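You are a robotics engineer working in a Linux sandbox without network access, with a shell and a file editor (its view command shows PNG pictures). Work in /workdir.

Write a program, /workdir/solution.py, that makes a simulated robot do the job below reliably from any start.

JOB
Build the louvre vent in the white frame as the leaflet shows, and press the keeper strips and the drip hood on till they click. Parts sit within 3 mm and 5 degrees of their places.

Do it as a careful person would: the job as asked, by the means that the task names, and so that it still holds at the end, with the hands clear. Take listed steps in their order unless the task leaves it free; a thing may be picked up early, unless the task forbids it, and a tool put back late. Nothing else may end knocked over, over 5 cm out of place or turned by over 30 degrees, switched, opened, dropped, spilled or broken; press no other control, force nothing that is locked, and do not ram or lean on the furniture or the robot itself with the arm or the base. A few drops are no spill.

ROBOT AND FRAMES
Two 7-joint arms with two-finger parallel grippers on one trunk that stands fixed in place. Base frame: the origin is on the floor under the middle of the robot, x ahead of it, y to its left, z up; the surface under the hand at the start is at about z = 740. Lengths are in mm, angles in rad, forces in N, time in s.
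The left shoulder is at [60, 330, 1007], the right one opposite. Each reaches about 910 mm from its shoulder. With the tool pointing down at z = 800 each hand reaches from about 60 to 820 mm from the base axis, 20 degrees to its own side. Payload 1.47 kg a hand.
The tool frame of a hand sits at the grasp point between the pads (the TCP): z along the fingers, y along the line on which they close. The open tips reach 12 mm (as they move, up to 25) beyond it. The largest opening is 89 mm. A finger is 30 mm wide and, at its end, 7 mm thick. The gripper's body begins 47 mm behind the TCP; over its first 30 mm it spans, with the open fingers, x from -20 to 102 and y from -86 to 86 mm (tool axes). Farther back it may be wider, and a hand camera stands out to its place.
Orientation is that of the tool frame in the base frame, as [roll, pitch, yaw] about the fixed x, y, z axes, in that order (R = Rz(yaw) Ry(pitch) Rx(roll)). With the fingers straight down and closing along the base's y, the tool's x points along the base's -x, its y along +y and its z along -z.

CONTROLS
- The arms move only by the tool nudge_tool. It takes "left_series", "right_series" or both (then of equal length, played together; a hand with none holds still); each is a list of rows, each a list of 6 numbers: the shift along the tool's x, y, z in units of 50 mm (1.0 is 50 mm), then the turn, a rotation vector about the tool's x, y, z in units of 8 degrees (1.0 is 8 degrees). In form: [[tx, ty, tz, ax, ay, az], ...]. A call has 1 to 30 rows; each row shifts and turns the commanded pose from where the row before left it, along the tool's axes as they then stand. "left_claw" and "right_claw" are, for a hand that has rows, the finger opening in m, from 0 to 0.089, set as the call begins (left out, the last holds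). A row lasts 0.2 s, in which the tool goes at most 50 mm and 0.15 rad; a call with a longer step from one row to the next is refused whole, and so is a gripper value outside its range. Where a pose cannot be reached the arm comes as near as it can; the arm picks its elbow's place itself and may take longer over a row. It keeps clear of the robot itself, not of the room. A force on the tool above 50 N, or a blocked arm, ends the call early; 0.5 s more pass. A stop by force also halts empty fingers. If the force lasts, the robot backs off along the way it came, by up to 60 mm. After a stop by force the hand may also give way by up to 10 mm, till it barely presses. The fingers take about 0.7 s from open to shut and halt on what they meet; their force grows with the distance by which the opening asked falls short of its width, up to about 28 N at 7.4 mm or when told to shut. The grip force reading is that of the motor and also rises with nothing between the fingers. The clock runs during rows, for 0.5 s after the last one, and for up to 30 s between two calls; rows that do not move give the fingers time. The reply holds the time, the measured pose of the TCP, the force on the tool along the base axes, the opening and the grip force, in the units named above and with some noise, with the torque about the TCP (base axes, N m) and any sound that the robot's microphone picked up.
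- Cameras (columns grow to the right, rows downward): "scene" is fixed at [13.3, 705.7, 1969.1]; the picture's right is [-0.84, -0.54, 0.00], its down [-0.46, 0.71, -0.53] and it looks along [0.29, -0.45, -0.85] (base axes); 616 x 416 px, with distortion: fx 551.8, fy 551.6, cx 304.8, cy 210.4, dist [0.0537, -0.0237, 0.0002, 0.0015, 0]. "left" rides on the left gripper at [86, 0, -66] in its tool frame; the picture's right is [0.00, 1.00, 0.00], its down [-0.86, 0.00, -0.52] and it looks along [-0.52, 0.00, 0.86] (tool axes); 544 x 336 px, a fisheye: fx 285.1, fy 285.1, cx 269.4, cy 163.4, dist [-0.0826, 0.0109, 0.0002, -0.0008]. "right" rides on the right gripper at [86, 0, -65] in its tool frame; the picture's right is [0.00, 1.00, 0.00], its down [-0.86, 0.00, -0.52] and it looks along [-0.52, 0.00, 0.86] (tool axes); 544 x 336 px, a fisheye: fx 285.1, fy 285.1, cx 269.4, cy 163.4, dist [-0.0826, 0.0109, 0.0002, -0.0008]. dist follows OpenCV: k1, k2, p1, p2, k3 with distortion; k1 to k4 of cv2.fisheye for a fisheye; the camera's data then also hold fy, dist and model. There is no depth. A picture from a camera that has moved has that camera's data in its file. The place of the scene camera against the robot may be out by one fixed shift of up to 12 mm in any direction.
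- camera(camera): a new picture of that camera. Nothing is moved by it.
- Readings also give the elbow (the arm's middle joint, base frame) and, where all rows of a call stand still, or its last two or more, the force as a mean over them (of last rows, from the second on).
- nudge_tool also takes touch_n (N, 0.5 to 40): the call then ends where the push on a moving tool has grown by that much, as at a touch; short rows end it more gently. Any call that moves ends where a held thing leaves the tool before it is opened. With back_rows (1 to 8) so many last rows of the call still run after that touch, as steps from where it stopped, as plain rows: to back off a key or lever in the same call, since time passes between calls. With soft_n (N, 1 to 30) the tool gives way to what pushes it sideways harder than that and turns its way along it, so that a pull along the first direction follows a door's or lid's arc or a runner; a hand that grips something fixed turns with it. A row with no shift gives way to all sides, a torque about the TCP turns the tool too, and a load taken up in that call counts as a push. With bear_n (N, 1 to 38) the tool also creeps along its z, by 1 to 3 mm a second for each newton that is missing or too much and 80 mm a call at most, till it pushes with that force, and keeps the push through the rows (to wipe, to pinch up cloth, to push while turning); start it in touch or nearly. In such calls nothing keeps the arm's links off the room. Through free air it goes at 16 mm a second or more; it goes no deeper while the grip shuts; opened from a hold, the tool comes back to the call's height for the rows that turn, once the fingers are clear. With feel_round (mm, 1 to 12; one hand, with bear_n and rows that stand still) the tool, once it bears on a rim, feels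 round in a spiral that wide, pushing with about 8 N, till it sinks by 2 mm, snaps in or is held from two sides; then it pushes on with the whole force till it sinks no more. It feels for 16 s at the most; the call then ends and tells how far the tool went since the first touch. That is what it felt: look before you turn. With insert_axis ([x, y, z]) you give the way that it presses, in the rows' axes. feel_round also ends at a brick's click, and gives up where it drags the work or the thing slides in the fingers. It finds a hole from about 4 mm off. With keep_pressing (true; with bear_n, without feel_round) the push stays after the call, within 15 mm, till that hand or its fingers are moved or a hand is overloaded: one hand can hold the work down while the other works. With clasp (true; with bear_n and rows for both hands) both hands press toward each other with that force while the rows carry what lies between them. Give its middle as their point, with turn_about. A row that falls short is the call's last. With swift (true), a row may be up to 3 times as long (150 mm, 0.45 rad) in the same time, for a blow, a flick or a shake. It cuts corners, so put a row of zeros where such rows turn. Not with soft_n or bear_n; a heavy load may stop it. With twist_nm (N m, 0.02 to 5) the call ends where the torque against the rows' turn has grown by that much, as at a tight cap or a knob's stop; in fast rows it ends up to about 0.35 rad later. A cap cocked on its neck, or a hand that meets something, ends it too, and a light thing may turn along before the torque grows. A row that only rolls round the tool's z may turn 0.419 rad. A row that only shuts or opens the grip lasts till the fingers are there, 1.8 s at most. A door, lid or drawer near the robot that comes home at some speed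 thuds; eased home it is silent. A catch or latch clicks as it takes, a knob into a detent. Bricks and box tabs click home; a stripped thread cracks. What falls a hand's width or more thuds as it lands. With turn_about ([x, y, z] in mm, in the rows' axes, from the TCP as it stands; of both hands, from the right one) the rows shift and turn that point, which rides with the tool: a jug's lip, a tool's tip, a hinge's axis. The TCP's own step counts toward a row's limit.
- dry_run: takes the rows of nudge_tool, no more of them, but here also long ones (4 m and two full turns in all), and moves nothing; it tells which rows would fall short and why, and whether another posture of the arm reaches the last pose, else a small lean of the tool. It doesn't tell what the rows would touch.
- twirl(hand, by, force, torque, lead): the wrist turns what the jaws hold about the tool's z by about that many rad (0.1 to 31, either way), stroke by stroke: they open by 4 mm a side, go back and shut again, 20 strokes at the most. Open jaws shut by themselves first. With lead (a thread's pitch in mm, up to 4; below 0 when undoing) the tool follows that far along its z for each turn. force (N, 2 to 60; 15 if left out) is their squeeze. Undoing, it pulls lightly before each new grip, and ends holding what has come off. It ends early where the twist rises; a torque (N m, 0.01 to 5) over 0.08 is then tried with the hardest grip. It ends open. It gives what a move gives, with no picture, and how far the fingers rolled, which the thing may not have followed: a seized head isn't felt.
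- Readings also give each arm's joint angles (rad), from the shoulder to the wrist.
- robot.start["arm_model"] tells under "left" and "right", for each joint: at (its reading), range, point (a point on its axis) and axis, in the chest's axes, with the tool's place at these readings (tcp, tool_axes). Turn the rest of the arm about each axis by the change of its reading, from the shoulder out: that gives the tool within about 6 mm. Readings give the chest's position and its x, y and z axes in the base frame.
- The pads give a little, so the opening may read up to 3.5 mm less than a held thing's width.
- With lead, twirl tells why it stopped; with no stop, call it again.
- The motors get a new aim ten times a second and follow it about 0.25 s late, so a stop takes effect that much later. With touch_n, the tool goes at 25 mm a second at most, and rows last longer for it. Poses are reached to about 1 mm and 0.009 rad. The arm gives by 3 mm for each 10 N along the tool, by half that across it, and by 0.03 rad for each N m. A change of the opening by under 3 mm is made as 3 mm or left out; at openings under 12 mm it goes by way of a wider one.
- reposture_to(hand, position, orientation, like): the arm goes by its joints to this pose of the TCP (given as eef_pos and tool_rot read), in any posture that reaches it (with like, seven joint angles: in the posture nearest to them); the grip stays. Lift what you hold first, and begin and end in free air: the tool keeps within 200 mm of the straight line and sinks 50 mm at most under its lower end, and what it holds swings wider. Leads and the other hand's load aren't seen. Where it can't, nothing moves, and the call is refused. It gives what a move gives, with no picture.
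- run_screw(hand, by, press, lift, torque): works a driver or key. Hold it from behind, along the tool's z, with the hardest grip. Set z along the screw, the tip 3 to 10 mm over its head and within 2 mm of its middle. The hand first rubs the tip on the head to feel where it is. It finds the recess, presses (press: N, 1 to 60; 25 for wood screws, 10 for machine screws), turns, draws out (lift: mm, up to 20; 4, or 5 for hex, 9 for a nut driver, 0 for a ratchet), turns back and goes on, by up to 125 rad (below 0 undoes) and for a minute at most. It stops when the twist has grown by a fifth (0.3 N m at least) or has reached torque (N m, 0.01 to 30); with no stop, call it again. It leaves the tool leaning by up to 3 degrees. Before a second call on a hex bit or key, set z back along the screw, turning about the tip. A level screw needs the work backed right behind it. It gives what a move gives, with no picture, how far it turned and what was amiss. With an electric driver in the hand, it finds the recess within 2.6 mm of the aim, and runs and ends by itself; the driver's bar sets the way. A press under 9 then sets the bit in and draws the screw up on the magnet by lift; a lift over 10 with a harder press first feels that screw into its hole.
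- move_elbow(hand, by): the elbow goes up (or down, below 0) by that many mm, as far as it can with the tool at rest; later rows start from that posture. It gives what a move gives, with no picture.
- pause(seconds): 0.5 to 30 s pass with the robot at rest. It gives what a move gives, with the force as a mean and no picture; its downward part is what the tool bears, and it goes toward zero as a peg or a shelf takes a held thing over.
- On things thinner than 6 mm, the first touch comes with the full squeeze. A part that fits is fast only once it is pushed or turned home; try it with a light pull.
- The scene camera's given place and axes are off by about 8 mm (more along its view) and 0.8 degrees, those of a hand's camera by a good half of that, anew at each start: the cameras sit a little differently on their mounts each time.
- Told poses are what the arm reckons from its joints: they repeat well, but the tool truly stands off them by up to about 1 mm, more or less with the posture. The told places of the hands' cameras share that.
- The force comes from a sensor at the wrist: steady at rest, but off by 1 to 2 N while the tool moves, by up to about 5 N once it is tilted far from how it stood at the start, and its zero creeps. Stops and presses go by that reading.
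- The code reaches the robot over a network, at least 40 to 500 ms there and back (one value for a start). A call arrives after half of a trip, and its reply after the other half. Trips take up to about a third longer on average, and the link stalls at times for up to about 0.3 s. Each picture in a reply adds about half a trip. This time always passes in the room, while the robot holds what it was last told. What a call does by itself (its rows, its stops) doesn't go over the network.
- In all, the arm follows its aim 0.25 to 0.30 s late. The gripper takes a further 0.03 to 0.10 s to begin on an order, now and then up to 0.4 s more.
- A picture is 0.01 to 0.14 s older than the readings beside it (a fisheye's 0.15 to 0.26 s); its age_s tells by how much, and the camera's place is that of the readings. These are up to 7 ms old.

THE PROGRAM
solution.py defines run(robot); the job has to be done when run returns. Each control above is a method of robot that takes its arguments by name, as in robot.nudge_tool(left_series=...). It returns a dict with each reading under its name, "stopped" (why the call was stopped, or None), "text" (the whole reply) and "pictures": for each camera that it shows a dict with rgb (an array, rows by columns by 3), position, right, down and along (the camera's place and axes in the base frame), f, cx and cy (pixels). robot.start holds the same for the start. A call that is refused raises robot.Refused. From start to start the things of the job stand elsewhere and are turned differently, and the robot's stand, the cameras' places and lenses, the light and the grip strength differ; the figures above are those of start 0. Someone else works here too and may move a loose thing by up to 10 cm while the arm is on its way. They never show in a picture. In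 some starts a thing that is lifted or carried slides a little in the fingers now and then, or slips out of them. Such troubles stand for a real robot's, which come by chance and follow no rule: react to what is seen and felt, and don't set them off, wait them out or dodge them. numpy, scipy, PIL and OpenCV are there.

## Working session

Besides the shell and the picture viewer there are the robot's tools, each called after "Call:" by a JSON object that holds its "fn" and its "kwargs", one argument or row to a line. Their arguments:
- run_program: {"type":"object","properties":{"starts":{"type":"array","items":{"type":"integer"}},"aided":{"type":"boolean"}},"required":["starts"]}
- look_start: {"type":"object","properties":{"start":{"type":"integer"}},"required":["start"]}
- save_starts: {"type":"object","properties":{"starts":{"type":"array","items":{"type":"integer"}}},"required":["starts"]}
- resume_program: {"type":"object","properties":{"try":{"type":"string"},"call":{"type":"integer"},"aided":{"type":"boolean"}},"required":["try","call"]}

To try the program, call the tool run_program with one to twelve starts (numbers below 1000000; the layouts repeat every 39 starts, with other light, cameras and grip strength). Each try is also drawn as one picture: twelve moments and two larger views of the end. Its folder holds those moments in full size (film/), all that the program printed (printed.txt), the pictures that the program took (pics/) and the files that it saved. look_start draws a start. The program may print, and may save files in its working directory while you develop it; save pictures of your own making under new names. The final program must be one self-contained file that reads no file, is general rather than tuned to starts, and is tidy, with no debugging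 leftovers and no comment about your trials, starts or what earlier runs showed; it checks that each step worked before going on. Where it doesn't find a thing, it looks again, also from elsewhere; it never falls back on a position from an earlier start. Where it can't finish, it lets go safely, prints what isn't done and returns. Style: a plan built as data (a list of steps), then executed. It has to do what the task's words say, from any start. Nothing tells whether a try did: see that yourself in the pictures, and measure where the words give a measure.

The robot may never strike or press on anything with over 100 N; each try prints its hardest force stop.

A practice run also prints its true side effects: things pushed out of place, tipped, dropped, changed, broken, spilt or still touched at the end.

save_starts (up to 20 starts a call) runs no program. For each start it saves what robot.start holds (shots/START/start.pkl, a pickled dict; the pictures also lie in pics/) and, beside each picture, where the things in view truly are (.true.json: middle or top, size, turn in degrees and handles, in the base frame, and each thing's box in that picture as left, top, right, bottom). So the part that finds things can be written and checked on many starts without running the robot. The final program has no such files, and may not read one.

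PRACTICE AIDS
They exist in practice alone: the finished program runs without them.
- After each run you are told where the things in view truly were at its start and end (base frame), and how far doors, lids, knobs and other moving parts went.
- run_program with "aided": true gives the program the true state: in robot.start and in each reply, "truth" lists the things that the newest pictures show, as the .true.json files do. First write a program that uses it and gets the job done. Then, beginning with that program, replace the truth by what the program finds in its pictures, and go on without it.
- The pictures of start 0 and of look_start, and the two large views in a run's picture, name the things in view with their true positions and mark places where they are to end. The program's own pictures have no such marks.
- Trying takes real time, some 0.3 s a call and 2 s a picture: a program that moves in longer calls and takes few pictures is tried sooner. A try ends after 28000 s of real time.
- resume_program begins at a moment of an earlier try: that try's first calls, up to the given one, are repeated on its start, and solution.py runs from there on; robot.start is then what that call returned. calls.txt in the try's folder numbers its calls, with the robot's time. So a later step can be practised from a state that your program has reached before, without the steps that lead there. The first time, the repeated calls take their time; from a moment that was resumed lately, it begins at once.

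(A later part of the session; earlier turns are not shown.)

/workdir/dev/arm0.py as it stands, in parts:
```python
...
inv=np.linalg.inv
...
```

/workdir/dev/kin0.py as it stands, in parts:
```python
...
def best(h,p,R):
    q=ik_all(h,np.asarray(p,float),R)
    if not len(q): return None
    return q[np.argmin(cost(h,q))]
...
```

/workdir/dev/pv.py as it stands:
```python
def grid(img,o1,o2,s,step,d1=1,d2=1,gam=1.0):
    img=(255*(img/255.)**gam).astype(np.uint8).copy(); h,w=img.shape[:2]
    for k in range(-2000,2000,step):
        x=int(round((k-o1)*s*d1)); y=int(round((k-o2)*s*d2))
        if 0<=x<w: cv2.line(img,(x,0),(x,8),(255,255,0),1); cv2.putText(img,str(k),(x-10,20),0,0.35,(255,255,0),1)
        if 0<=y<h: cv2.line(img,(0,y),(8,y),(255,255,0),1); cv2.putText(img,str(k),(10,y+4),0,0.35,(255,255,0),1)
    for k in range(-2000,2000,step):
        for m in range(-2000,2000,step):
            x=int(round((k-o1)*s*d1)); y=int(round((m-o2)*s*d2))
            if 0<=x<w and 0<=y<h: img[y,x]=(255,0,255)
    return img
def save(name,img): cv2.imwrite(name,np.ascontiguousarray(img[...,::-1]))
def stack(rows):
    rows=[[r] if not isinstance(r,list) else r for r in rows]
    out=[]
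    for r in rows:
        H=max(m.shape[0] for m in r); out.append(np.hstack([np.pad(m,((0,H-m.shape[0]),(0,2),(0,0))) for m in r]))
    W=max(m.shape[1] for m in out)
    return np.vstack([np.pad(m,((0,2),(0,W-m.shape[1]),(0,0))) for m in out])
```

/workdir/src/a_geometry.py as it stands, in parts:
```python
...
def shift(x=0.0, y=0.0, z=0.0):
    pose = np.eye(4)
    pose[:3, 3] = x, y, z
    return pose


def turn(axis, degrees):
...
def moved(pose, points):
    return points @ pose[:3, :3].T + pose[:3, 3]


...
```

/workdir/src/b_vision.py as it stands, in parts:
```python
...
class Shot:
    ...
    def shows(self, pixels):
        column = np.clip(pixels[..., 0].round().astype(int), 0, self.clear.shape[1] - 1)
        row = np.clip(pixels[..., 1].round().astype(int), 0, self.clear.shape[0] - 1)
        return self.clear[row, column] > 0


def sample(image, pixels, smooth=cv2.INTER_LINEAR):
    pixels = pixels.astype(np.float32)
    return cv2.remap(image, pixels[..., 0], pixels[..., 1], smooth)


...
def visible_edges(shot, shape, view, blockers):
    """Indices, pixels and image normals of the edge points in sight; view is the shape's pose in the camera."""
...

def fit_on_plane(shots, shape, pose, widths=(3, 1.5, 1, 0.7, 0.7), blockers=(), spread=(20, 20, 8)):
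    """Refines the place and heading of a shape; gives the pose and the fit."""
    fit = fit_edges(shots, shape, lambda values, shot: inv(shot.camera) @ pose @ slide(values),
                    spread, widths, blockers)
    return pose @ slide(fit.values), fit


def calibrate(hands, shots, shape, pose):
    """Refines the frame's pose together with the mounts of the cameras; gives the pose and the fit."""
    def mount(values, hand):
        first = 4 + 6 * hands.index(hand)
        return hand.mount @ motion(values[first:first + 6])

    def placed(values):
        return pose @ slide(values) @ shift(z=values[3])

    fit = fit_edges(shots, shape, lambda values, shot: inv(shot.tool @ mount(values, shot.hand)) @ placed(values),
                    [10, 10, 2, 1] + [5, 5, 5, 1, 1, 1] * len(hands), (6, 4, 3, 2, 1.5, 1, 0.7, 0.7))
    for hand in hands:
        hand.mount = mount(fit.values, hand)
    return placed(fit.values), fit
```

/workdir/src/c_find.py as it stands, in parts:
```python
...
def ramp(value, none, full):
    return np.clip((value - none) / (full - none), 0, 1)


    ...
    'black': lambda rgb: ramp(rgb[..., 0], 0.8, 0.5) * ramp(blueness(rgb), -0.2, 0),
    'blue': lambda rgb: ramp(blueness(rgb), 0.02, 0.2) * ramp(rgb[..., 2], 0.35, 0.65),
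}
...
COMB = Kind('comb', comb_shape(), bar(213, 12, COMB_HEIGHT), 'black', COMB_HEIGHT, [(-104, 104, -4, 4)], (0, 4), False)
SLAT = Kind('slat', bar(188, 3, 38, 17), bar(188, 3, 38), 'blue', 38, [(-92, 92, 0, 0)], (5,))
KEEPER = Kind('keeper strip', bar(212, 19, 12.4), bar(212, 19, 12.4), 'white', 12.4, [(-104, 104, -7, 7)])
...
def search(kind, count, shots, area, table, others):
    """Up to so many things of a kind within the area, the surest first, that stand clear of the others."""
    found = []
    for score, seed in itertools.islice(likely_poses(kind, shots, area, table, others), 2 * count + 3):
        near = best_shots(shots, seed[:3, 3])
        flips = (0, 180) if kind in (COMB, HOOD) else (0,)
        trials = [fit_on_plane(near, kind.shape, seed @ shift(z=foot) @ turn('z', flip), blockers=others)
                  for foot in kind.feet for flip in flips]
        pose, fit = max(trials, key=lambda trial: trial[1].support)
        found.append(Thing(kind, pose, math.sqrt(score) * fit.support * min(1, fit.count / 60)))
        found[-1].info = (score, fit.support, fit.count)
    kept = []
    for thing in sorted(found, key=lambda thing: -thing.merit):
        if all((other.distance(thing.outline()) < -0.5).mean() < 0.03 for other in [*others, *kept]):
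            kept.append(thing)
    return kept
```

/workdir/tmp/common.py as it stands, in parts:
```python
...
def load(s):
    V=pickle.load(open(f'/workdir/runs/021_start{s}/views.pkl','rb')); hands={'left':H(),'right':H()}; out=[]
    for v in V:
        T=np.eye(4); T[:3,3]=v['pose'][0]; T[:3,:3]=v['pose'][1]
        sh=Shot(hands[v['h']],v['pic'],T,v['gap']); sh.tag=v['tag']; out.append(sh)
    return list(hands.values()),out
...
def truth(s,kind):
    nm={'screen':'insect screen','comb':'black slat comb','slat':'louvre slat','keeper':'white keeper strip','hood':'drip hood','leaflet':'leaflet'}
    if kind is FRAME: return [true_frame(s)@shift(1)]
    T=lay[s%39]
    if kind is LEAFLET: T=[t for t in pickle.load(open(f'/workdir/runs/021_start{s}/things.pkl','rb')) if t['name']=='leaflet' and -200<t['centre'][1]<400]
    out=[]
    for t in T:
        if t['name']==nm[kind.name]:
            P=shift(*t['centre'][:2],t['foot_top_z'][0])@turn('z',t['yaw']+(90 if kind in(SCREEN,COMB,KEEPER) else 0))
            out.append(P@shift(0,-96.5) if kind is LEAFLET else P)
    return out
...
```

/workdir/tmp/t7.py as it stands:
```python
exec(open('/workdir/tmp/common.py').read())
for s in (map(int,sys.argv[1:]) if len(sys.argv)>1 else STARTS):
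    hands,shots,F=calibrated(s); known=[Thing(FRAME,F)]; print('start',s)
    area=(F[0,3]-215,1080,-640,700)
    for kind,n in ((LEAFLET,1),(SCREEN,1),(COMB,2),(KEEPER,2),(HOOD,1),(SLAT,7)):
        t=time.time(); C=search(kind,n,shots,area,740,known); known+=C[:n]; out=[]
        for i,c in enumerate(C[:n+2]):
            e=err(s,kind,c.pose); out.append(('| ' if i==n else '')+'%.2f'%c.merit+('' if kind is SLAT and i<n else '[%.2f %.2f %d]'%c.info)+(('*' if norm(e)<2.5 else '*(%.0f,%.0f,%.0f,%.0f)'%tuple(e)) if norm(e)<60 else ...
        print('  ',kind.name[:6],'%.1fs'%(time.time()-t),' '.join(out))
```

```bash
cd /workdir; sed -i "s/'keeper':'white/'keeper strip':'white/;s/'hood':'drip/'drip hood':'drip/" tmp/common.py; export OMP_NUM_THREADS=1 OPENBLAS_NUM_THREADS=1; python3 tmp/t7.py 0 4 7 9 15 18 > tmp/o1.txt 2>&1 & python3 tmp/t7.py 22 26 29 30 32 38 > tmp/o2.txt 2>&1; wait; cat tmp/o1.txt tmp/o2.txt
```

```text
start 0
   leafle 4.3s 0.61[0.69 0.73 263]* | 0.41[0.38 0.66 136] X 0.37[0.34 0.64 222] X
   screen 1.7s 0.79[0.67 0.96 1608]* | 0.21[0.16 0.53 2072] X 0.17[0.12 0.49 1973] X
   comb 6.3s 0.54[0.52 0.75 1563]* 0.52[0.47 0.75 1311]* | 0.23[0.17 0.56 274] X 0.16[0.15 0.40 1090] X
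   keeper 1.5s 0.94[0.92 0.98 798]* 0.88[0.91 0.92 870]*
   drip h 1.8s 0.67[0.51 0.94 622]* | 0.43[0.41 0.67 717] X 0.34[0.22 0.72 116] X
   slat 1.9s 0.61* 0.59* 0.58* 0.55* 0.51* 0.27*(-16,3,0,0) 0.26 X | 0.23[0.24 0.47 553] X 0.22[0.26 0.43 507]*(9,-53,0,3)
start 4
   leafle 3.9s 0.71[0.64 0.89 189]*(4,6,0,0) | 0.28[0.20 0.64 154] X 0.28[0.52 0.39 189] X
   screen 2.1s 0.71[0.60 0.92 2073]* | 0.16[0.14 0.43 2375] X 0.15[0.13 0.43 2328] X
   comb 6.4s 0.61[0.56 0.81 1123]* 0.60[0.61 0.77 1245]* | 0.21[0.18 0.50 226] X 0.18[0.16 0.45 1140] X
   keeper 1.2s 0.93[0.95 0.96 922]* 0.90[0.89 0.96 580]* | 0.15[0.17 0.36 646] X
   drip h 1.8s 0.71[0.63 0.89 910]* | 0.27[0.30 0.49 390] X 0.20[0.29 0.37 661] X
   slat 2.0s 0.61* 0.60* 0.56* 0.56* 0.54* 0.54* 0.49* | 0.20[0.25 0.40 299] X 0.19[0.37 0.31 268] X
start 7
   leafle 3.1s 0.84[0.84 0.92 222]*(-2,7,0,0) | 0.25[0.29 0.47 270] X 0.20[0.25 0.39 108] X
   screen 1.6s 0.78[0.66 0.97 1726]* | 0.22[0.14 0.58 1915] X 0.20[0.10 0.61 1527] X
   comb 5.4s 0.64[0.56 0.85 1131]* 0.58[0.52 0.81 1567]* | 0.23[0.16 0.57 1080] X 0.22[0.14 0.57 790] X
   keeper 1.3s 0.93[0.94 0.96 487]* 0.85[0.87 0.91 902]* | 0.27[0.21 0.58 286] X 0.18[0.12 0.52 475] X
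   drip h 1.7s 0.75[0.62 0.95 700]* | 0.39[0.30 0.72 627] X 0.33[0.32 0.57 429] X
   slat 2.3s 0.62* 0.61* 0.56* 0.54* 0.50* 0.48*(6,-0,0,-0) 0.41*(19,-0,0,-0) | 0.32[0.28 0.60 123] X 0.30[0.25 0.59 279] X
start 9
   leafle 5.0s 0.67[0.69 0.80 191]*(8,9,0,0) | 0.33[0.28 0.64 211] X 0.21[0.25 0.42 233] X
   screen 2.4s 0.63[0.62 0.80 1728]* | 0.13[0.11 0.39 2001] X 0.13[0.11 0.39 1329] X
   comb 5.8s 0.54[0.47 0.78 1567]* 0.51[0.51 0.72 1517]*(-1,-1,4,-0) | 0.19[0.16 0.48 265] X 0.14[0.12 0.40 702] X
   keeper 1.4s 0.77[0.91 0.81 912]* 0.77[0.82 0.84 922]* | 0.21[0.13 0.56 294] X 0.17[0.11 0.52 381] X
   drip h 2.2s 0.77[0.76 0.89 353]* | 0.32[0.44 0.48 427] X 0.31[0.33 0.54 307] X
   slat 2.7s 0.61* 0.58* 0.53* 0.52*(3,0,0,-0) 0.36*(-20,1,0,0) 0.32*(-25,1,0,-0) 0.31*(-18,1,0,-0) | 0.22[0.24 0.44 192] X 0.20[0.29 0.37 480] X
start 15
   leafle 5.8s 0.79[0.70 0.94 184]*(3,6,0,0) | 0.39[0.49 0.56 151] X 0.21[0.33 0.37 256] X
   screen 1.9s 0.77[0.65 0.95 1734]* | 0.16[0.10 0.49 2196] X 0.14[0.11 0.43 1997] X
   comb 6.2s 0.60[0.57 0.79 1180]* 0.56[0.50 0.79 1592]* | 0.40[0.23 0.85 361] X 0.25[0.17 0.59 1150] X
   keeper 1.7s 0.92[0.92 0.96 855]* 0.89[0.93 0.92 928]* | 0.00[0.25 0.00 0] X 0.00[0.24 0.00 0] X
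   drip h 2.5s 0.50[0.38 0.81 606]* | 0.28[0.22 0.60 549] X 0.20[0.21 0.44 564] X
   slat 2.6s 0.51* 0.51* 0.25 X 0.23 X 0.22 X 0.20 X 0.19 X | 0.18[0.24 0.37 277] X 0.17[0.19 0.38 186] X
start 18
   leafle 5.0s 0.90[0.85 0.98 176]*(6,7,0,0) | 0.28[0.33 0.49 240] X 0.21[0.20 0.47 161] X
   screen 2.2s 0.78[0.68 0.95 1751]* | 0.18[0.16 0.44 2153] X 0.17[0.13 0.49 2137] X
   comb 6.1s 0.65[0.62 0.82 1682]* 0.56[0.50 0.79 1344]* | 0.25[0.18 0.59 358] X 0.20[0.23 0.41 1404]*(-2,-14,4,-0)
   keeper 1.3s 0.91[0.92 0.95 831]* 0.87[0.88 0.92 633]* | 0.15[0.14 0.40 380] X 0.00[0.11 0.00 0] X
   drip h 2.1s 0.78[0.71 0.92 740]* | 0.49[0.50 0.69 588] X 0.21[0.24 0.42 395] X
   slat 2.2s 0.58* 0.51* 0.51* 0.43*(-12,-0,0,-0) 0.40*(13,-0,0,0) 0.39* 0.36 X | 0.20[0.22 0.41 521] X 0.19[0.22 0.41 374] X
start 22
   leafle 3.0s 0.79[0.80 0.88 190]*(-3,7,0,0) | 0.21[0.17 0.50 178] X
   screen 1.6s 0.77[0.66 0.94 1932]* | 0.17[0.11 0.51 1832] X 0.16[0.12 0.48 1714] X
   comb 5.5s 0.64[0.61 0.81 1165]* 0.58[0.59 0.75 1539]* | 0.20[0.17 0.49 1101] X 0.16[0.19 0.37 1024] X
   keeper 1.2s 0.92[0.93 0.95 971]* 0.69[0.93 0.71 709]*
   drip h 1.9s 0.61[0.49 0.87 776]* | 0.25[0.31 0.45 799]*(0,9,0,1) 0.23[0.17 0.56 854] X
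   slat 2.1s 0.66* 0.58* 0.58* 0.56*(-7,-0,0,0) 0.56* 0.56* 0.48* | 0.25[0.27 0.48 220] X 0.20[0.29 0.36 201] X
start 26
   leafle 3.3s 0.54[0.57 0.71 234]*(-2,8,0,-1) | 0.28[0.43 0.43 127] X 0.25[0.38 0.41 287] X
   screen 2.0s 0.72[0.67 0.88 2057]* | 0.15[0.10 0.48 1950] X 0.15[0.12 0.44 2124] X
   comb 6.8s 0.61[0.56 0.81 1510]* 0.56[0.56 0.75 1587]* | 0.16[0.20 0.35 1293]*(-2,11,0,0) 0.12[0.20 0.26 245] X
   keeper 1.6s 0.86[0.93 0.90 913]* 0.85[0.90 0.89 817]* | 0.36[0.49 0.51 259] X 0.22[0.26 0.43 180] X
   drip h 1.9s 0.75[0.81 0.83 421]* | 0.45[0.41 0.71 279] X 0.30[0.27 0.57 292] X
   slat 1.8s 0.67* 0.64* 0.62* 0.55* 0.54* 0.48* 0.45 X | 0.24[0.15 0.61 229] X 0.23[0.27 0.46 111] X
start 29
   leafle 3.8s 0.57[0.64 0.71 198]*(5,5,0,1) | 0.19[0.22 0.42 141] X
   screen 1.8s 0.73[0.64 0.92 1843]*
   comb 6.3s 0.60[0.63 0.76 954]* 0.45[0.49 0.64 1607]* | 0.16[0.18 0.39 1052]*(-0,13,0,1) 0.16[0.17 0.39 819] X
   keeper 1.4s 0.90[0.93 0.94 811]* 0.86[0.89 0.91 858]* | 0.35[0.30 0.63 245] X 0.17[0.13 0.49 252] X
   drip h 1.9s 0.62[0.53 0.85 709]* | 0.30[0.25 0.60 872] X 0.29[0.24 0.59 443] X
   slat 2.4s 0.59* 0.55* 0.54* 0.51* 0.36*(-2,3,0,-0) 0.29*(-3,3,0,-0) 0.26 X | 0.25[0.19 0.56 298] X 0.22[0.19 0.50 178] X
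start 30
   leafle 5.0s 0.37[0.41 0.57 222]*(20,3,0,-0) | 0.22[0.28 0.41 227] X
   screen 2.5s 0.67[0.58 0.88 1642]* | 0.16[0.10 0.50 1765] X 0.14[0.10 0.43 2153] X
   comb 5.8s 0.58[0.53 0.79 1564]* 0.55[0.52 0.77 1520]* | 0.23[0.16 0.57 990] X 0.21[0.24 0.43 1328]*(-0,12,0,-0)
   keeper 1.6s 0.87[0.93 0.90 761]* 0.87[0.90 0.91 916]* | 0.17[0.17 0.41 293] X 0.15[0.17 0.36 713] X
   drip h 2.2s 0.78[0.73 0.92 728]* | 0.39[0.39 0.62 796] X 0.30[0.37 0.49 308] X
   slat 2.4s 0.67* 0.65* 0.64* 0.63* 0.57* 0.45* 0.38*(-27,0,0,-0) | 0.35[0.49 0.51 417] X 0.32[0.27 0.61 123] X
start 32
   leafle 3.3s 0.65[0.77 0.74 233]*(3,5,0,0) | 0.20[0.18 0.47 306] X 0.19[0.23 0.40 392] X
   screen 1.3s 0.58[0.56 0.77 1936]* | 0.17[0.11 0.50 1603] X
   comb 4.8s 0.48[0.45 0.72 1189]* 0.47[0.50 0.66 1522]* | 0.24[0.24 0.49 64] X 0.21[0.14 0.56 213] X
   keeper 0.9s 0.64[0.88 0.68 663]* 0.31[0.32 0.56 451]*(-50,-1,0,-0)
   drip h 1.5s 0.36[0.33 0.62 702]* | 0.25[0.32 0.44 303] X 0.21[0.27 0.40 659] X
   slat 1.8s 0.58* 0.57* 0.56* 0.55* 0.54* 0.52* 0.43* | 0.29[0.31 0.51 220] X 0.25[0.42 0.38 382]*(26,-33,0,-5)
start 38
   leafle 3.7s 0.59[0.69 0.71 227]*(0,4,0,-0) | 0.25[0.24 0.51 119] X 0.20[0.32 0.36 170] X
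   screen 2.3s 0.54[0.49 0.77 1766]* | 0.17[0.14 0.45 1675] X 0.15[0.12 0.43 1949] X
   comb 5.4s 0.49[0.52 0.68 1193]* 0.46[0.47 0.67 1544]* | 0.23[0.17 0.55 802] X 0.20[0.14 0.55 614] X
   keeper 1.1s 0.74[0.83 0.82 918]* 0.42[0.55 0.57 669]* | 0.00[0.21 0.00 0] X
   drip h 1.7s 0.70[0.56 0.94 537]* | 0.26[0.28 0.48 293] X 0.24[0.27 0.46 437] X
   slat 1.9s 0.66* 0.66* 0.57* 0.56* 0.54* 0.54* 0.25 X | 0.23[0.25 0.47 348] X 0.22[0.27 0.44 164] X
```

```bash
cd /workdir; ls runs | tr '\n' ' '; echo; grep -E "above|in p|rest|depth" runs/013_start1/printed.txt | cut -c1-210 | head -24; grep -E "above|in p|rest|down" runs/011_start1/printed.txt | cut -c1-210 | head -16; sed -n 1,12p runs/013_start1/calls.txt | cut -c1-200
```

```text
002_start1 004_start0 005_start0 006_start0 007_start1 008_start1 009_start1 010_start1 011_start1 012_start1 013_start1 014_start1 015_start1 016_start1 017_start1 018_start1 018_start6 019_start1 019_start6 020_start1 020_start3 020_start5 020_start8 021_start0 021_start15 021_start18 021_start22 021_start26 021_start29 021_start30 021_start32 021_start38 021_start4 021_start7 021_start9 
l above p [603.4 135.2 846.1] e [-0.03  0.2  -0.03 -0.11 -0.1   0.22] F [ 1.4 -1.5 -0.1] M [0.19 0.26 0.12] g 2.9 24.7  
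l in p [618.  134.6 826.1] e [-18.69  -0.4   27.48  -0.52  -0.1   -0.18] F [ 1.2 -0.7  0.2] M [0.06 0.29 0.07] g 2.9 24.8 stopped in row 11 (left hand): the force on the tool changed by as muc 
l rest p [618.  134.9 826.2] e [ 0.37 -0.1   0.36  0.    0.02 -0.3 ] F [ 1.4 -0.1  0.5] M [0.01 0.28 0.05] g 2.9 25.4  
  depth [ -0.24  -0.49 -16.69]
l above p [576.  135.4 845.7] e [-0.43  0.4  -0.43 -0.17  0.07  0.22] F [ 1.1 -1.6 -0.5] M [0.17 0.22 0.12] g 2.9 25.1  
l in p [607.  134.8 803.9] e [-2.69 -0.2   5.28 -0.11  0.02  0.1 ] F [ 0.7 -1.3  0.5] M [0.19 0.24 0.06] g 2.9 25.0 stopped in row 20 (left hand): the force on the tool changed by as muc 
l rest p [606.3 135.5 804. ] e [-0.03  0.5   0.57 -0.11  0.02  0.22] F [ 1.4 -1.3  0.2] M [0.19 0.24 0.12] g 2.9 24.7  
  depth [  0.53  -0.29 -43.65]
l above p [549.2 135.3 846.7] e [-0.23  0.3   0.57  0.    0.02 -0.13] F [ 1.1 -1.3 -0.1] M [0.13 0.23 0.11] g 2.9 24.5  
l in p [573.7 135.1 813.1] e [-8.99  0.1  14.48 -0.11  0.02 -0.13] F [ 0.9 -1.3  1.4] M [0.1  0.2  0.12] g 2.9 25.0 stopped in row 16 (left hand): the force on the tool changed by as muc 
l rest p [573.2 135.3 812.8] e [ 0.27  0.3   0.24 -0.23 -0.21 -0.13] F [ 1.9 -1.9  1.8] M [0.05 0.14 0.14] g 2.9 24.9  
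  depth [  0.08  -0.53 -32.94]
l above p [522.9 134.6 846.8] e [ 0.47 -0.4   0.67 -0.    0.19  0.1 ] F [ 1.4 -1.7 -0.3] M [0.2  0.25 0.13] g 2.9 25.0  
l in p [552.8 134.8 803.6] e [-2.89 -0.2   4.98 -0.17  0.13 -0.01] F [ 1.4 -1.5  1. ] M [0.17 0.22 0.11] g 2.9 24.8 stopped in row 20 (left hand): the force on the tool changed by as muc 
l rest p [552.7 134.8 803.6] e [ 0.3  -0.2   0.28 -0.17  0.13 -0.01] F [ 1.3 -1.5  0.7] M [0.16 0.22 0.11] g 2.9 25.0  
  depth [ -0.32  -0.29 -44.21]
l above p [495.3 135.7 845.8] e [-0.13  0.7  -0.33  0.    0.07 -0.01] F [ 1.2 -1.6  0.1] M [0.2  0.25 0.13] g 2.9 24.7  
l in p [526.3 135.1 804.2] e [-2.39  0.1   5.58 -0.11  0.07 -0.13] F [ 0.8 -1.3  1.1] M [0.09 0.25 0.09] g 2.9 24.3 stopped in row 20 (left hand): the force on the tool changed by as muc 
l rest p [525.3 135.1 804. ] e [ 0.01  0.1   0.51 -0.11  0.02 -0.01] F [ 1.1 -1.2  2.8] M [0.16 0.2  0.17] g 2.9 24.9  
  depth [  0.01  -0.29 -43.65]
l above p [468.2 135.5 846.1] e [-0.23  0.5  -0.03  0.   -0.1   0.27] F [ 1.6 -1.5  0.3] M [0.19 0.27 0.13] g 0.0 22.9  
l in p [501.4 134.6 798.3] e [-0.29 -0.4  -0.32  0.   -0.1   0.22] F [ 1.7 -1.4  0.5] M [0.17 0.29 0.11] g 0.0 22.9  
l rest p [501.2 134.9 798.3] e [-0.49 -0.1  -0.32  0.   -0.1   0.22] F [ 1.7 -1.4  0.7] M [0.17 0.3  0.11] g 0.0 22.7  
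  depth [  0.01   0.51 -49.98]
r down p [ 520.  -265.3  771.2] e [ 0.   -0.3   0.26 -0.01 -0.03  0.07] F [0.  0.2 0.4] M [-0.03  0.   -0.01] g 24.8 0.0  
r above p [565.5 135.2 836.5] e [ 0.    0.2   0.56  0.06  0.09 -0.18] F [ 0.3 -0.2  0.2] M [0.03 0.04 0.  ] g 4.0 26.0  
r in p [565.3 135.3 784.1] e [-0.2   0.3   3.16  0.06  0.09 -0.18] F [-0.2 -0.3  1.1] M [-0.09 -0.01 -0.01] g 4.0 25.5 stopped in row 19 (right hand): the force on the tool changed by as mu 
r rest p [565.3 135.3 784.1] e [-0.2   0.3  -0.    0.    0.09 -0.18] F [0.2 0.  0.3] M [-0.03  0.04  0.  ] g 4.0 26.1  
l down p [531.4 -26.2 799.8] e [ 0.4  -0.2   0.02  0.09  0.    0.03] F [ 0.1 -0.2  0.1] M [0.05 0.02 0.  ] g 29.6 0.2  
l above p [565.2 222.9 859.3] e [-0.3  -0.1   0.52  0.09  0.11 -0.21] F [ 0.3 -0.2 -0.5] M [0.03 0.04 0.01] g 12.0 27.5  
l in p [566.  223.  808.6] e [ 0.5   0.    2.82  0.09  0.11 -0.09] F [-0.3  0.4 -0.1] M [ 0.04 -0.04  0.05] g 12.0 27.9 stopped in row 18 (left hand): the force on the tool changed by as muc 
l rest p [566.1 223.1 808.5] e [ 0.6   0.1  -0.1   0.09 -0.   -0.09] F [-0.2  0.3 -0.1] M [ 0.03 -0.01  0.03] g 12.0 28.1  
l down p [531.1 -78.1 799.8] e [ 0.1  -0.1   0.02 -0.03  0.17  0.09] F [ 0.4 -0.1 -0.1] M [0.02 0.07 0.01] g 29.6 0.0  
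l above p [565.8  46.9 858.6] e [ 0.3  -0.1  -0.18 -0.09 -0.17 -0.03] F [ 0.8 -0.1 -0.1] M [0.01 0.12 0.  ] g 12.0 27.8  
l in p [565.3  46.7 808.5] e [-0.2  -0.3   2.72  0.03  0.11 -0.03] F [-0.1  0.2  1.2] M [ 0.07  0.3  -0.05] g 12.0 27.9 stopped in row 18 (left hand): the force on the tool changed by as muc 
l rest p [565.5  46.6 808.5] e [ 0.   -0.4  -0.    0.03 -0.   -0.03] F [0.3 0.1 1.7] M [ 0.06  0.36 -0.06] g 12.0 27.7  
1 5.9 s reposture_to
2 7.5 s nudge_tool
3 8.7 s nudge_tool
4 10.1 s pause
5 10.2 s camera
6 11.6 s nudge_tool
7 12.9 s nudge_tool
8 14.2 s pause
9 15.3 s nudge_tool
10 16.6 s pause
11 17.9 s pause
12 18.1 s camera
```

```bash
cd /workdir; python3 - <<'E'
import pickle,numpy as np
np.set_printoptions(precision=1,suppress=True,linewidth=150)
A=[]
for s in range(40):
    d=pickle.load(open(f'shots/{s}/start.pkl','rb'))
    A.append(np.r_[d['chest position'],np.ravel(d['chest axes']),d['left_eef_pos'],d['right_eef_pos']])
A=np.array(A); print(A.min(0)); print(A.max(0)); print([k for k in d if k!='pictures'])
m=d['arm_model']['left']; print(m.keys() if isinstance(m,dict) else m); print(str(m)[:700])
E
python3 - <<'E'
s=open('/workdir/src/c_find.py').read()
s=s.replace("""    'blue': lambda""","""    'bluish': lambda rgb: ramp(rgb[..., 2] - rgb[..., 0], -0.05, 0.1) * ramp(rgb[..., 0], 1.0, 0.8),
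    'blue': lambda""").replace("'blue', 38","'bluish', 38")
s=s.replace("""        trials = [fit_on_plane(near, kind.shape, seed @ shift(z=foot) @ turn('z', flip), blockers=others)
                  for foot in kind.feet for flip in flips]
        pose, fit = max(trials, key=lambda trial: trial[1].support)
""","""        trials = [fit_on_plane(near, kind.shape, seed @ shift(z=foot) @ turn('z', flip), others)
                  for foot in kind.feet for flip in flips]
        pose, fit = max(trials, key=lambda trial: trial[1].support)
        pose, fit = fit_on_plane(near, kind.shape, slid_along(near, kind.shape, pose, others), others, (1.5, 1, 0.7))
""")
open('/workdir/src/c_find.py','w').write(s)
s=open('/workdir/src/b_vision.py').read()
s=s.replace("def fit_on_plane(shots, shape, pose, widths=(3, 1.5, 1, 0.7, 0.7), blockers=(), spread=(20, 20, 8)):","def fit_on_plane(shots, shape, pose, blockers, widths=(3, 1.5, 1, 0.7)):").replace("""                    spread, widths, blockers)""","""                    (20, 20, 8), widths, blockers)""")
s=s.replace('''def calibrate(''','''def slid_along(shots, shape, pose, blockers, reach=60):
    """The pose, shifted along the shape's length to where its edges show best."""
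    offsets = np.arange(-reach, reach + 0.5)
    score = -0.002 * abs(offsets)
    for shot in shots:
        view = inv(shot.camera) @ pose
        index, _, normals = visible_edges(shot, shape, view, blockers)
        if len(index):
            pixels = shot.pixels(moved(view, shape.points[index] + np.outer(offsets, [1, 0, 0])[:, None]))
            before, after = sample(shot.rgb, pixels - normals), sample(shot.rgb, pixels + normals)
            contrast = np.minimum(norm(after - before, axis=2) / (norm(after + before, axis=2) + 60), 0.1)
            crosswise = abs(shape.tangents[index, 0]) < 0.9
            score += np.where(shot.shows(pixels), contrast, contrast[reach]) @ np.where(crosswise, 30, 5)
    return pose @ shift(offsets[score.argmax()])


def calibrate(''')
open('/workdir/src/b_vision.py','w').write(s)
E
export OMP_NUM_THREADS=1 OPENBLAS_NUM_THREADS=1; python3 tmp/t7.py 0 4 7 9 15 18 > tmp/o1.txt 2>&1 & python3 tmp/t7.py 22 26 29 30 32 38 > tmp/o2.txt 2>&1; wait; cat tmp/o1.txt tmp/o2.txt | grep -E "slat|\*\(.*\||Error|line" | sed 's/\[[^]]*\]//g'
```

```text
[  -0.2   -0.2 1006.8    1.    -0.     0.     0.     1.     0.     0.     0.     1.   329.1  107.  1001.9  360.8 -282.6 1003.6]
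[   0.2    0.2 1007.2    1.     0.     0.     0.     1.     0.     0.     0.     1.   487.9  627.1 1109.9  519.2  -10.6 1109.6]
['stopped', 'text', 'time_s', 'left_eef_pos', 'left_tool_rot', 'left_ft_force', 'left_torque', 'left_finger_gap', 'left_grip_force', 'left_joint angles', 'left_elbow', 'right_eef_pos', 'right_tool_rot', 'right_ft_force', 'right_torque', 'right_finger_gap', 'right_grip_force', 'right_joint angles', 'right_elbow', 'chest position', 'chest axes', 'arm_model']
dict_keys(['at', 'range', 'point', 'axis', 'slides', 'tcp', 'tool_axes'])
{'at': [-0.39549, -0.24539, 0.22183, 2.15234, 0.05568, 1.22854, 2.94559], 'range': [[-3.05433, 3.05433], [-2.02458, 2.05949], [-3.05433, 3.05433], [-0.05236, 3.15905], [-3.05433, 3.05433], [-1.65806, 3.10669], [-3.05433, 3.05433]], 'point': [[60.0, 330.0, 0.0], [60.0, 330.0, 0.0], [-5.7, 302.6, 284.2], [44.6, 311.1, 296.7], [387.2, 375.7, 254.9], [387.2, 375.7, 254.9], [461.8, 390.8, 158.0]], 'axis': [[0.0, 0.0, -1.0], [-0.3853, 0.9228, 0.0], [0.2242, 0.0936, -0.9701], [-0.1789, 0.9824, 0.0534], [-0.9237, -0.1864, 0.3349], [-0.1974, 0.9803, 0.0011], [-0.0007, -0.0012, 1.0]], 'slides': [False, False, False, False, False, False, False], 'tcp': [461.9, 391.0, 8.2], 'tool_axes': [[-1.0, -0.0028,
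   slat 2.7s 0.78* 0.76*(13,1,0,0) 0.74*(12,1,0,0) 0.71* 0.68* 0.43*(-2,-2,0,0) 0.42*(-2,3,0,-0) | 0.42 X 0.33 X
   leafle 3.7s 0.74*(-3,6,0,0) | 0.39 X 0.28 X
   slat 2.7s 0.80* 0.80* 0.77* 0.74* 0.74*(12,0,0,-0) 0.73*(17,0,0,0) 0.66* | 0.43 X 0.37 X
   leafle 2.6s 0.83*(6,7,0,0) | 0.26 X
   slat 2.6s 0.79* 0.78* 0.77* 0.76* 0.75* 0.70* 0.68* | 0.36 X 0.36 X
   leafle 4.0s 0.65*(8,9,0,0) | 0.36 X 0.22 X
   slat 2.5s 0.82* 0.78*(23,1,0,-0) 0.76* 0.76* 0.64* 0.62* 0.59* | 0.34 X 0.29 X
   leafle 4.5s 0.79*(3,6,0,0) | 0.39 X 0.22 X
   slat 2.7s 0.73*(13,0,0,-0) 0.71* 0.69*(16,0,0,-0) 0.69*(14,0,0,-0) 0.64* 0.64*(17,0,0,-0) 0.54*(23,1,0,0) | 0.42 X 0.40 X
   leafle 3.5s 0.89*(-6,7,0,0) | 0.28 X 0.25 X
   slat 2.4s 0.77* 0.72* 0.71* 0.70* 0.70* 0.68* 0.65* | 0.50 X 0.41 X
   leafle 2.7s 0.78*(-3,7,0,0) | 0.20 X
   slat 2.5s 0.77*(12,-0,0,0) 0.73* 0.70* 0.70*(19,-0,0,0) 0.69* 0.65* 0.61* | 0.44 X 0.38 X
   leafle 3.3s 0.54*(-2,8,0,-1) | 0.34 X 0.23 X
   slat 2.7s 0.86* 0.84* 0.82*(6,-1,0,0) 0.77* 0.75* 0.71 X 0.68* | 0.41*(12,-3,0,-0) 0.33 X
   leafle 3.0s 0.55*(5,5,0,1) | 0.21 X
   slat 2.7s 0.83* 0.76* 0.75* 0.74* 0.63*(-52,1,0,-0) 0.48*(-3,3,0,-0) 0.41*(-3,3,0,-0) | 0.32 X 0.32 X
   leafle 4.1s 0.44*(-3,3,0,-0) | 0.24 X
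   slat 2.5s 0.85* 0.85* 0.82* 0.80* 0.71* 0.70* 0.62* | 0.35 X 0.34 X
   leafle 2.4s 0.65*(3,5,0,0) | 0.21 X 0.20 X
   slat 2.1s 0.79* 0.77* 0.76* 0.73*(10,-1,0,-0) 0.71* 0.61* 0.58* | 0.33*(-7,-28,0,-4) 0.28 X
   leafle 2.9s 0.59*(0,4,0,-0) | 0.22 X 0.20 X
   slat 2.0s 0.85* 0.82* 0.80* 0.75* 0.70* 0.69* 0.50* | 0.41 X 0.37 X
```

```bash
cd /workdir && ls && ls src dev tmp | head -100 && cat src/a_geometry.py
```

```text
dev
pics
runs
shots
solution.py
src
start0
tmp
dev:
all0.py
arm0.py
crop.py
e1.py
e10.py
e11.py
e12.py
e2.py
e3.py
e4.py
e5.py
e6.py
e7.py
e8.py
e9.py
fit0.py
kin0.py
lib0.py
mont.py
pv.py
show.py
vis0.py

src:
a_geometry.py
b_vision.py
c_find.py

tmp:
a.png
a.py
b.png
c.png
c1.py
c2.py
c3.py
cal.pkl
common.py
f1.pkl
f2.pkl
f3.pkl
f4.pkl
h1.py
k.py
lay.pkl
lst.py
mklay.py
o1.txt
o2.txt
t1.py
t2.py
t3.py
t4.py
t5.py
t6.py
t7.py
"""Builds the louvre vent: screen, two combs, seven slats, two keeper strips, drip hood.

Lengths are in mm, forces in N and angles in degrees, except for the joints (rad).
A pose is a 4 x 4 matrix. A thing's own axes have x along its length and z up from its foot.
"""
import itertools
import math
from dataclasses import dataclass

import cv2
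import numpy as np
from numpy.linalg import inv, norm
from scipy.spatial.transform import Rotation

TABLE_HEIGHT = 740.0


# ---------------------------------------------------------------- poses

def shift(x=0.0, y=0.0, z=0.0):
    pose = np.eye(4)
    pose[:3, 3] = x, y, z
    return pose


def turn(axis, degrees):
    i, j = {'x': (1, 2), 'y': (2, 0), 'z': (0, 1)}[axis]
    pose = np.eye(4)
    pose[i, i] = pose[j, j] = math.cos(math.radians(degrees))
    pose[j, i] = math.sin(math.radians(degrees))
    pose[i, j] = -pose[j, i]
    return pose


def motion(six):
    """The pose made of a shift and a rotation vector."""
    pose = shift(*six[:3])
    pose[:3, :3] = Rotation.from_rotvec(np.radians(six[3:])).as_matrix()
    return pose


def difference(start, end):
    """The shift and the rotation vector that lead from start to end, in the axes of start."""
    step = inv(start) @ end
    return np.r_[step[:3, 3], np.degrees(Rotation.from_matrix(step[:3, :3]).as_rotvec())]


def moved(pose, points):
    return points @ pose[:3, :3].T + pose[:3, 3]


def heading(pose):
    return math.degrees(math.atan2(pose[1, 0], pose[0, 0]))


def unit(vectors):
    return vectors / (norm(vectors, axis=-1, keepdims=True) + 1e-12)


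DOWN = turn('y', 180)


# ---------------------------------------------------------------- shapes

def prism(outline, axis, low, high):
    """Corners of a convex outline, given in the two other axes, drawn out along an axis."""
    return np.array([np.insert(np.array(outline, float), axis, end, axis=1) for end in (low, high)])


def box(x0, x1, y0, y1, z0, z1):
    return prism([(x0, y0), (x1, y0), (x1, y1), (x0, y1)], 2, z0, z1)


def cut(outline, normal, point):
    """What is left of a convex outline behind the line through the point."""
    kept = []
    for a, b in zip(outline, np.roll(outline, -1, 0)):
        over_a, over_b = (a - point) @ normal, (b - point) @ normal
        if over_a <= 0:
            kept.append(a)
        if over_a * over_b < 0:
            kept.append(a + (b - a) * over_a / (over_a - over_b))
    return np.array(kept)


class Shape:
    """A union of convex prisms, with points along its edges."""

    def __init__(self, prisms, spacing=5.0, edges_above=-math.inf):
        self.prisms = prisms
        faces = max(len(corners[0]) for corners in prisms) + 2
        planes, points, tangents = [], [], []
        for near, far in prisms:
            axis = unit(far[0] - near[0])
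            normals = unit(np.vstack([np.cross(np.roll(near, -1, 0) - near, axis), axis, axis]))
            anchors = np.vstack([near, near[0], far[0]])
            normals *= np.sign(((anchors - (near + far).mean(0) / 2) * normals).sum(1))[:, None]
            planes.append(np.resize(np.c_[normals, (normals * anchors).sum(1)], (faces, 4)))
            starts = np.vstack([near, far, near])
            ends = np.vstack([np.roll(near, -1, 0), np.roll(far, -1, 0), far])
            for start, end in zip(starts, ends):
                length = norm(end - start)
                count = max(1, int(length / spacing)) if length > 2.5 else 0
                for k in range(count):
                    points.append(start + (end - start) * (k + 0.5) / count)
                    tangents.append((end - start) / length)
        self.normals, self.offsets = np.array(planes)[..., :3], np.array(planes)[..., 3]
        points, tangents = np.array(points), np.array(tangents)
        across = unit(np.cross(tangents, [0.3, 0.5, 0.81]))
        angles = np.linspace(0.01, 6.12, 36)[:, None, None]
        circle = points + 0.1 * (across * np.cos(angles) + np.cross(tangents, across) * np.sin(angles))
        filled = (self.distance(circle) <= 0).mean(0)
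        real = (filled < 0.97) & (abs(filled - 0.5) > 0.04) & (points[:, 2] > edges_above)
        first = np.unique(points[real].round(1), axis=0, return_index=True)[1]
        self.points, self.tangents = points[real][first], tangents[real][first]
        self.spacing = spacing
        self.low, self.high = points.min(0), points.max(0)

    def _heights(self, points):
        flat = points @ self.normals.reshape(-1, 3).T
        return flat.reshape(points.shape[:-1] + self.offsets.shape) - self.offsets

    def distance(self, points):
        """A lower bound of each point's distance from the shape; below zero inside it."""
        return self._heights(points).max(-1).min(-1)

    def hides(self, points, eye):
        """Which of the points the shape hides from the eye."""
        start, end = self._heights(points) + 0.03, self._heights(eye) + 0.03
        crossing = start / np.where(start == end, 1e-9, start - end)
        enters = np.where(start > end, crossing, 0).max(-1)
        leaves = np.where(start <= end, crossing * np.where(start == end, -1, 1), 1).min(-1)
        return (np.maximum(enters, 0) < np.minimum(leaves, 1)).any(-1)


SLOT_LEAN, SLOT_PITCH, FIRST_SLOT, SLOT_COUNT = 35.0, 27.0, -91.7, 7
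FLOOR, COMB_HEIGHT, COMB_SEAT, END_WALL, SIDE_WALL = 13.0, 46.9, 88.5, 59.0, 39.0


def frame_shape():
    parts = [box(-135, 135, -122.8, 122.8, 0, 9.5), box(-130.8, -110, -59.7, 59.7, FLOOR, 34.7)]
    for s in (1, -1):
        parts += [box(s * 95.2, s * 127, -114.9, 114.9, 9.5, FLOOR),
                  box(-95.2, 95.2, s * 69.1, s * 114.9, 9.5, FLOOR),
                  box(s * 107.1, s * 110.1, -98, 98, FLOOR, END_WALL),
                  box(-107.1, 107.1, s * 95.1, s * 98, FLOOR, SIDE_WALL)]
    return Shape(parts, 7)


def screen_shape():
    parts = [box(-5, 5, -68, 68, 0, 5), box(-1.5, 1.5, -20, 20, 5, 17), box(-96, 96, -68, 68, 0, 3)]
    for s in (1, -1):
        parts += [box(s * 96, s * 106, -78, 78, 0, 5), box(-96, 96, s * 68, s * 78, 0, 5)]
    return Shape(parts)


def comb_shape():
    lean = math.radians(SLOT_LEAN - 1)
    across, up = np.array([math.cos(lean), math.sin(lean)]), np.array([-math.sin(lean), math.cos(lean)])
    parts = [box(-106.5, 106.5, -6, 6, 0, 10.5)]
    for k in range(SLOT_COUNT + 1):
        tooth = np.array([(-106.5, 10.5), (106.5, 10.5), (106.5, COMB_HEIGHT), (-106.5, COMB_HEIGHT)])
        for slot, side, depth, flare in ((k - 1, -1, 5, 0.5), (k, 1, 6, 0.35)):
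            if 0 <= slot < SLOT_COUNT:
                lip = np.array([FIRST_SLOT + slot * SLOT_PITCH, COMB_HEIGHT]) - side * 1.95 * across
                tooth = cut(tooth, side * across, lip)
                tooth = cut(tooth, side * across * math.cos(flare) + up * math.sin(flare), lip - depth * up)
        parts.append(prism(tooth, 1, -6, 6))
    return Shape(parts)


def hood_shape():
    return Shape([box(-74, 74, -12.5, -2.5, 11, 14.7), box(-74, 74, -12.5, -9.5, 0, 11),
                  box(-74, 74, -5.6, -2.5, 0, 11),
                  prism([(-2.5, 14.7), (12.3, 2.6), (10.9, 1), (-3.9, 13.2)], 0, -74, 74)], 4)


def tip_reach(gap):
    """How far the finger tips stand out beyond the TCP at this opening."""
    return math.sqrt(55 ** 2 - (gap / 2 - 9.035) ** 2) - 30.04


def hand_prisms(gap):
    """The hand in its tool frame: fingers and links first, then body, plug and camera."""
    tip, half, wide = tip_reach(gap), gap / 2, 50 + 0.4 * gap
    parts = []
    for s in (1, -1):
        link = [(s * half, tip - 43), (s * (half + 21), tip - 43), (s * wide, -42), (s * wide, -52), (s * half, -52)]
        parts += [box(-15, 15, s * half, s * (half + 6.5), tip - 11, tip),
                  box(-15, 15, s * half, s * (half + 12), tip - 43, tip - 11), prism(link, 0, -20, 20)]
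    return parts + [box(-22, 35, -55, 55, -150, -47), box(-52, -22, -35, 35, -125, -80),
                    box(35, 102, -25, 25, -110, -50)]
```

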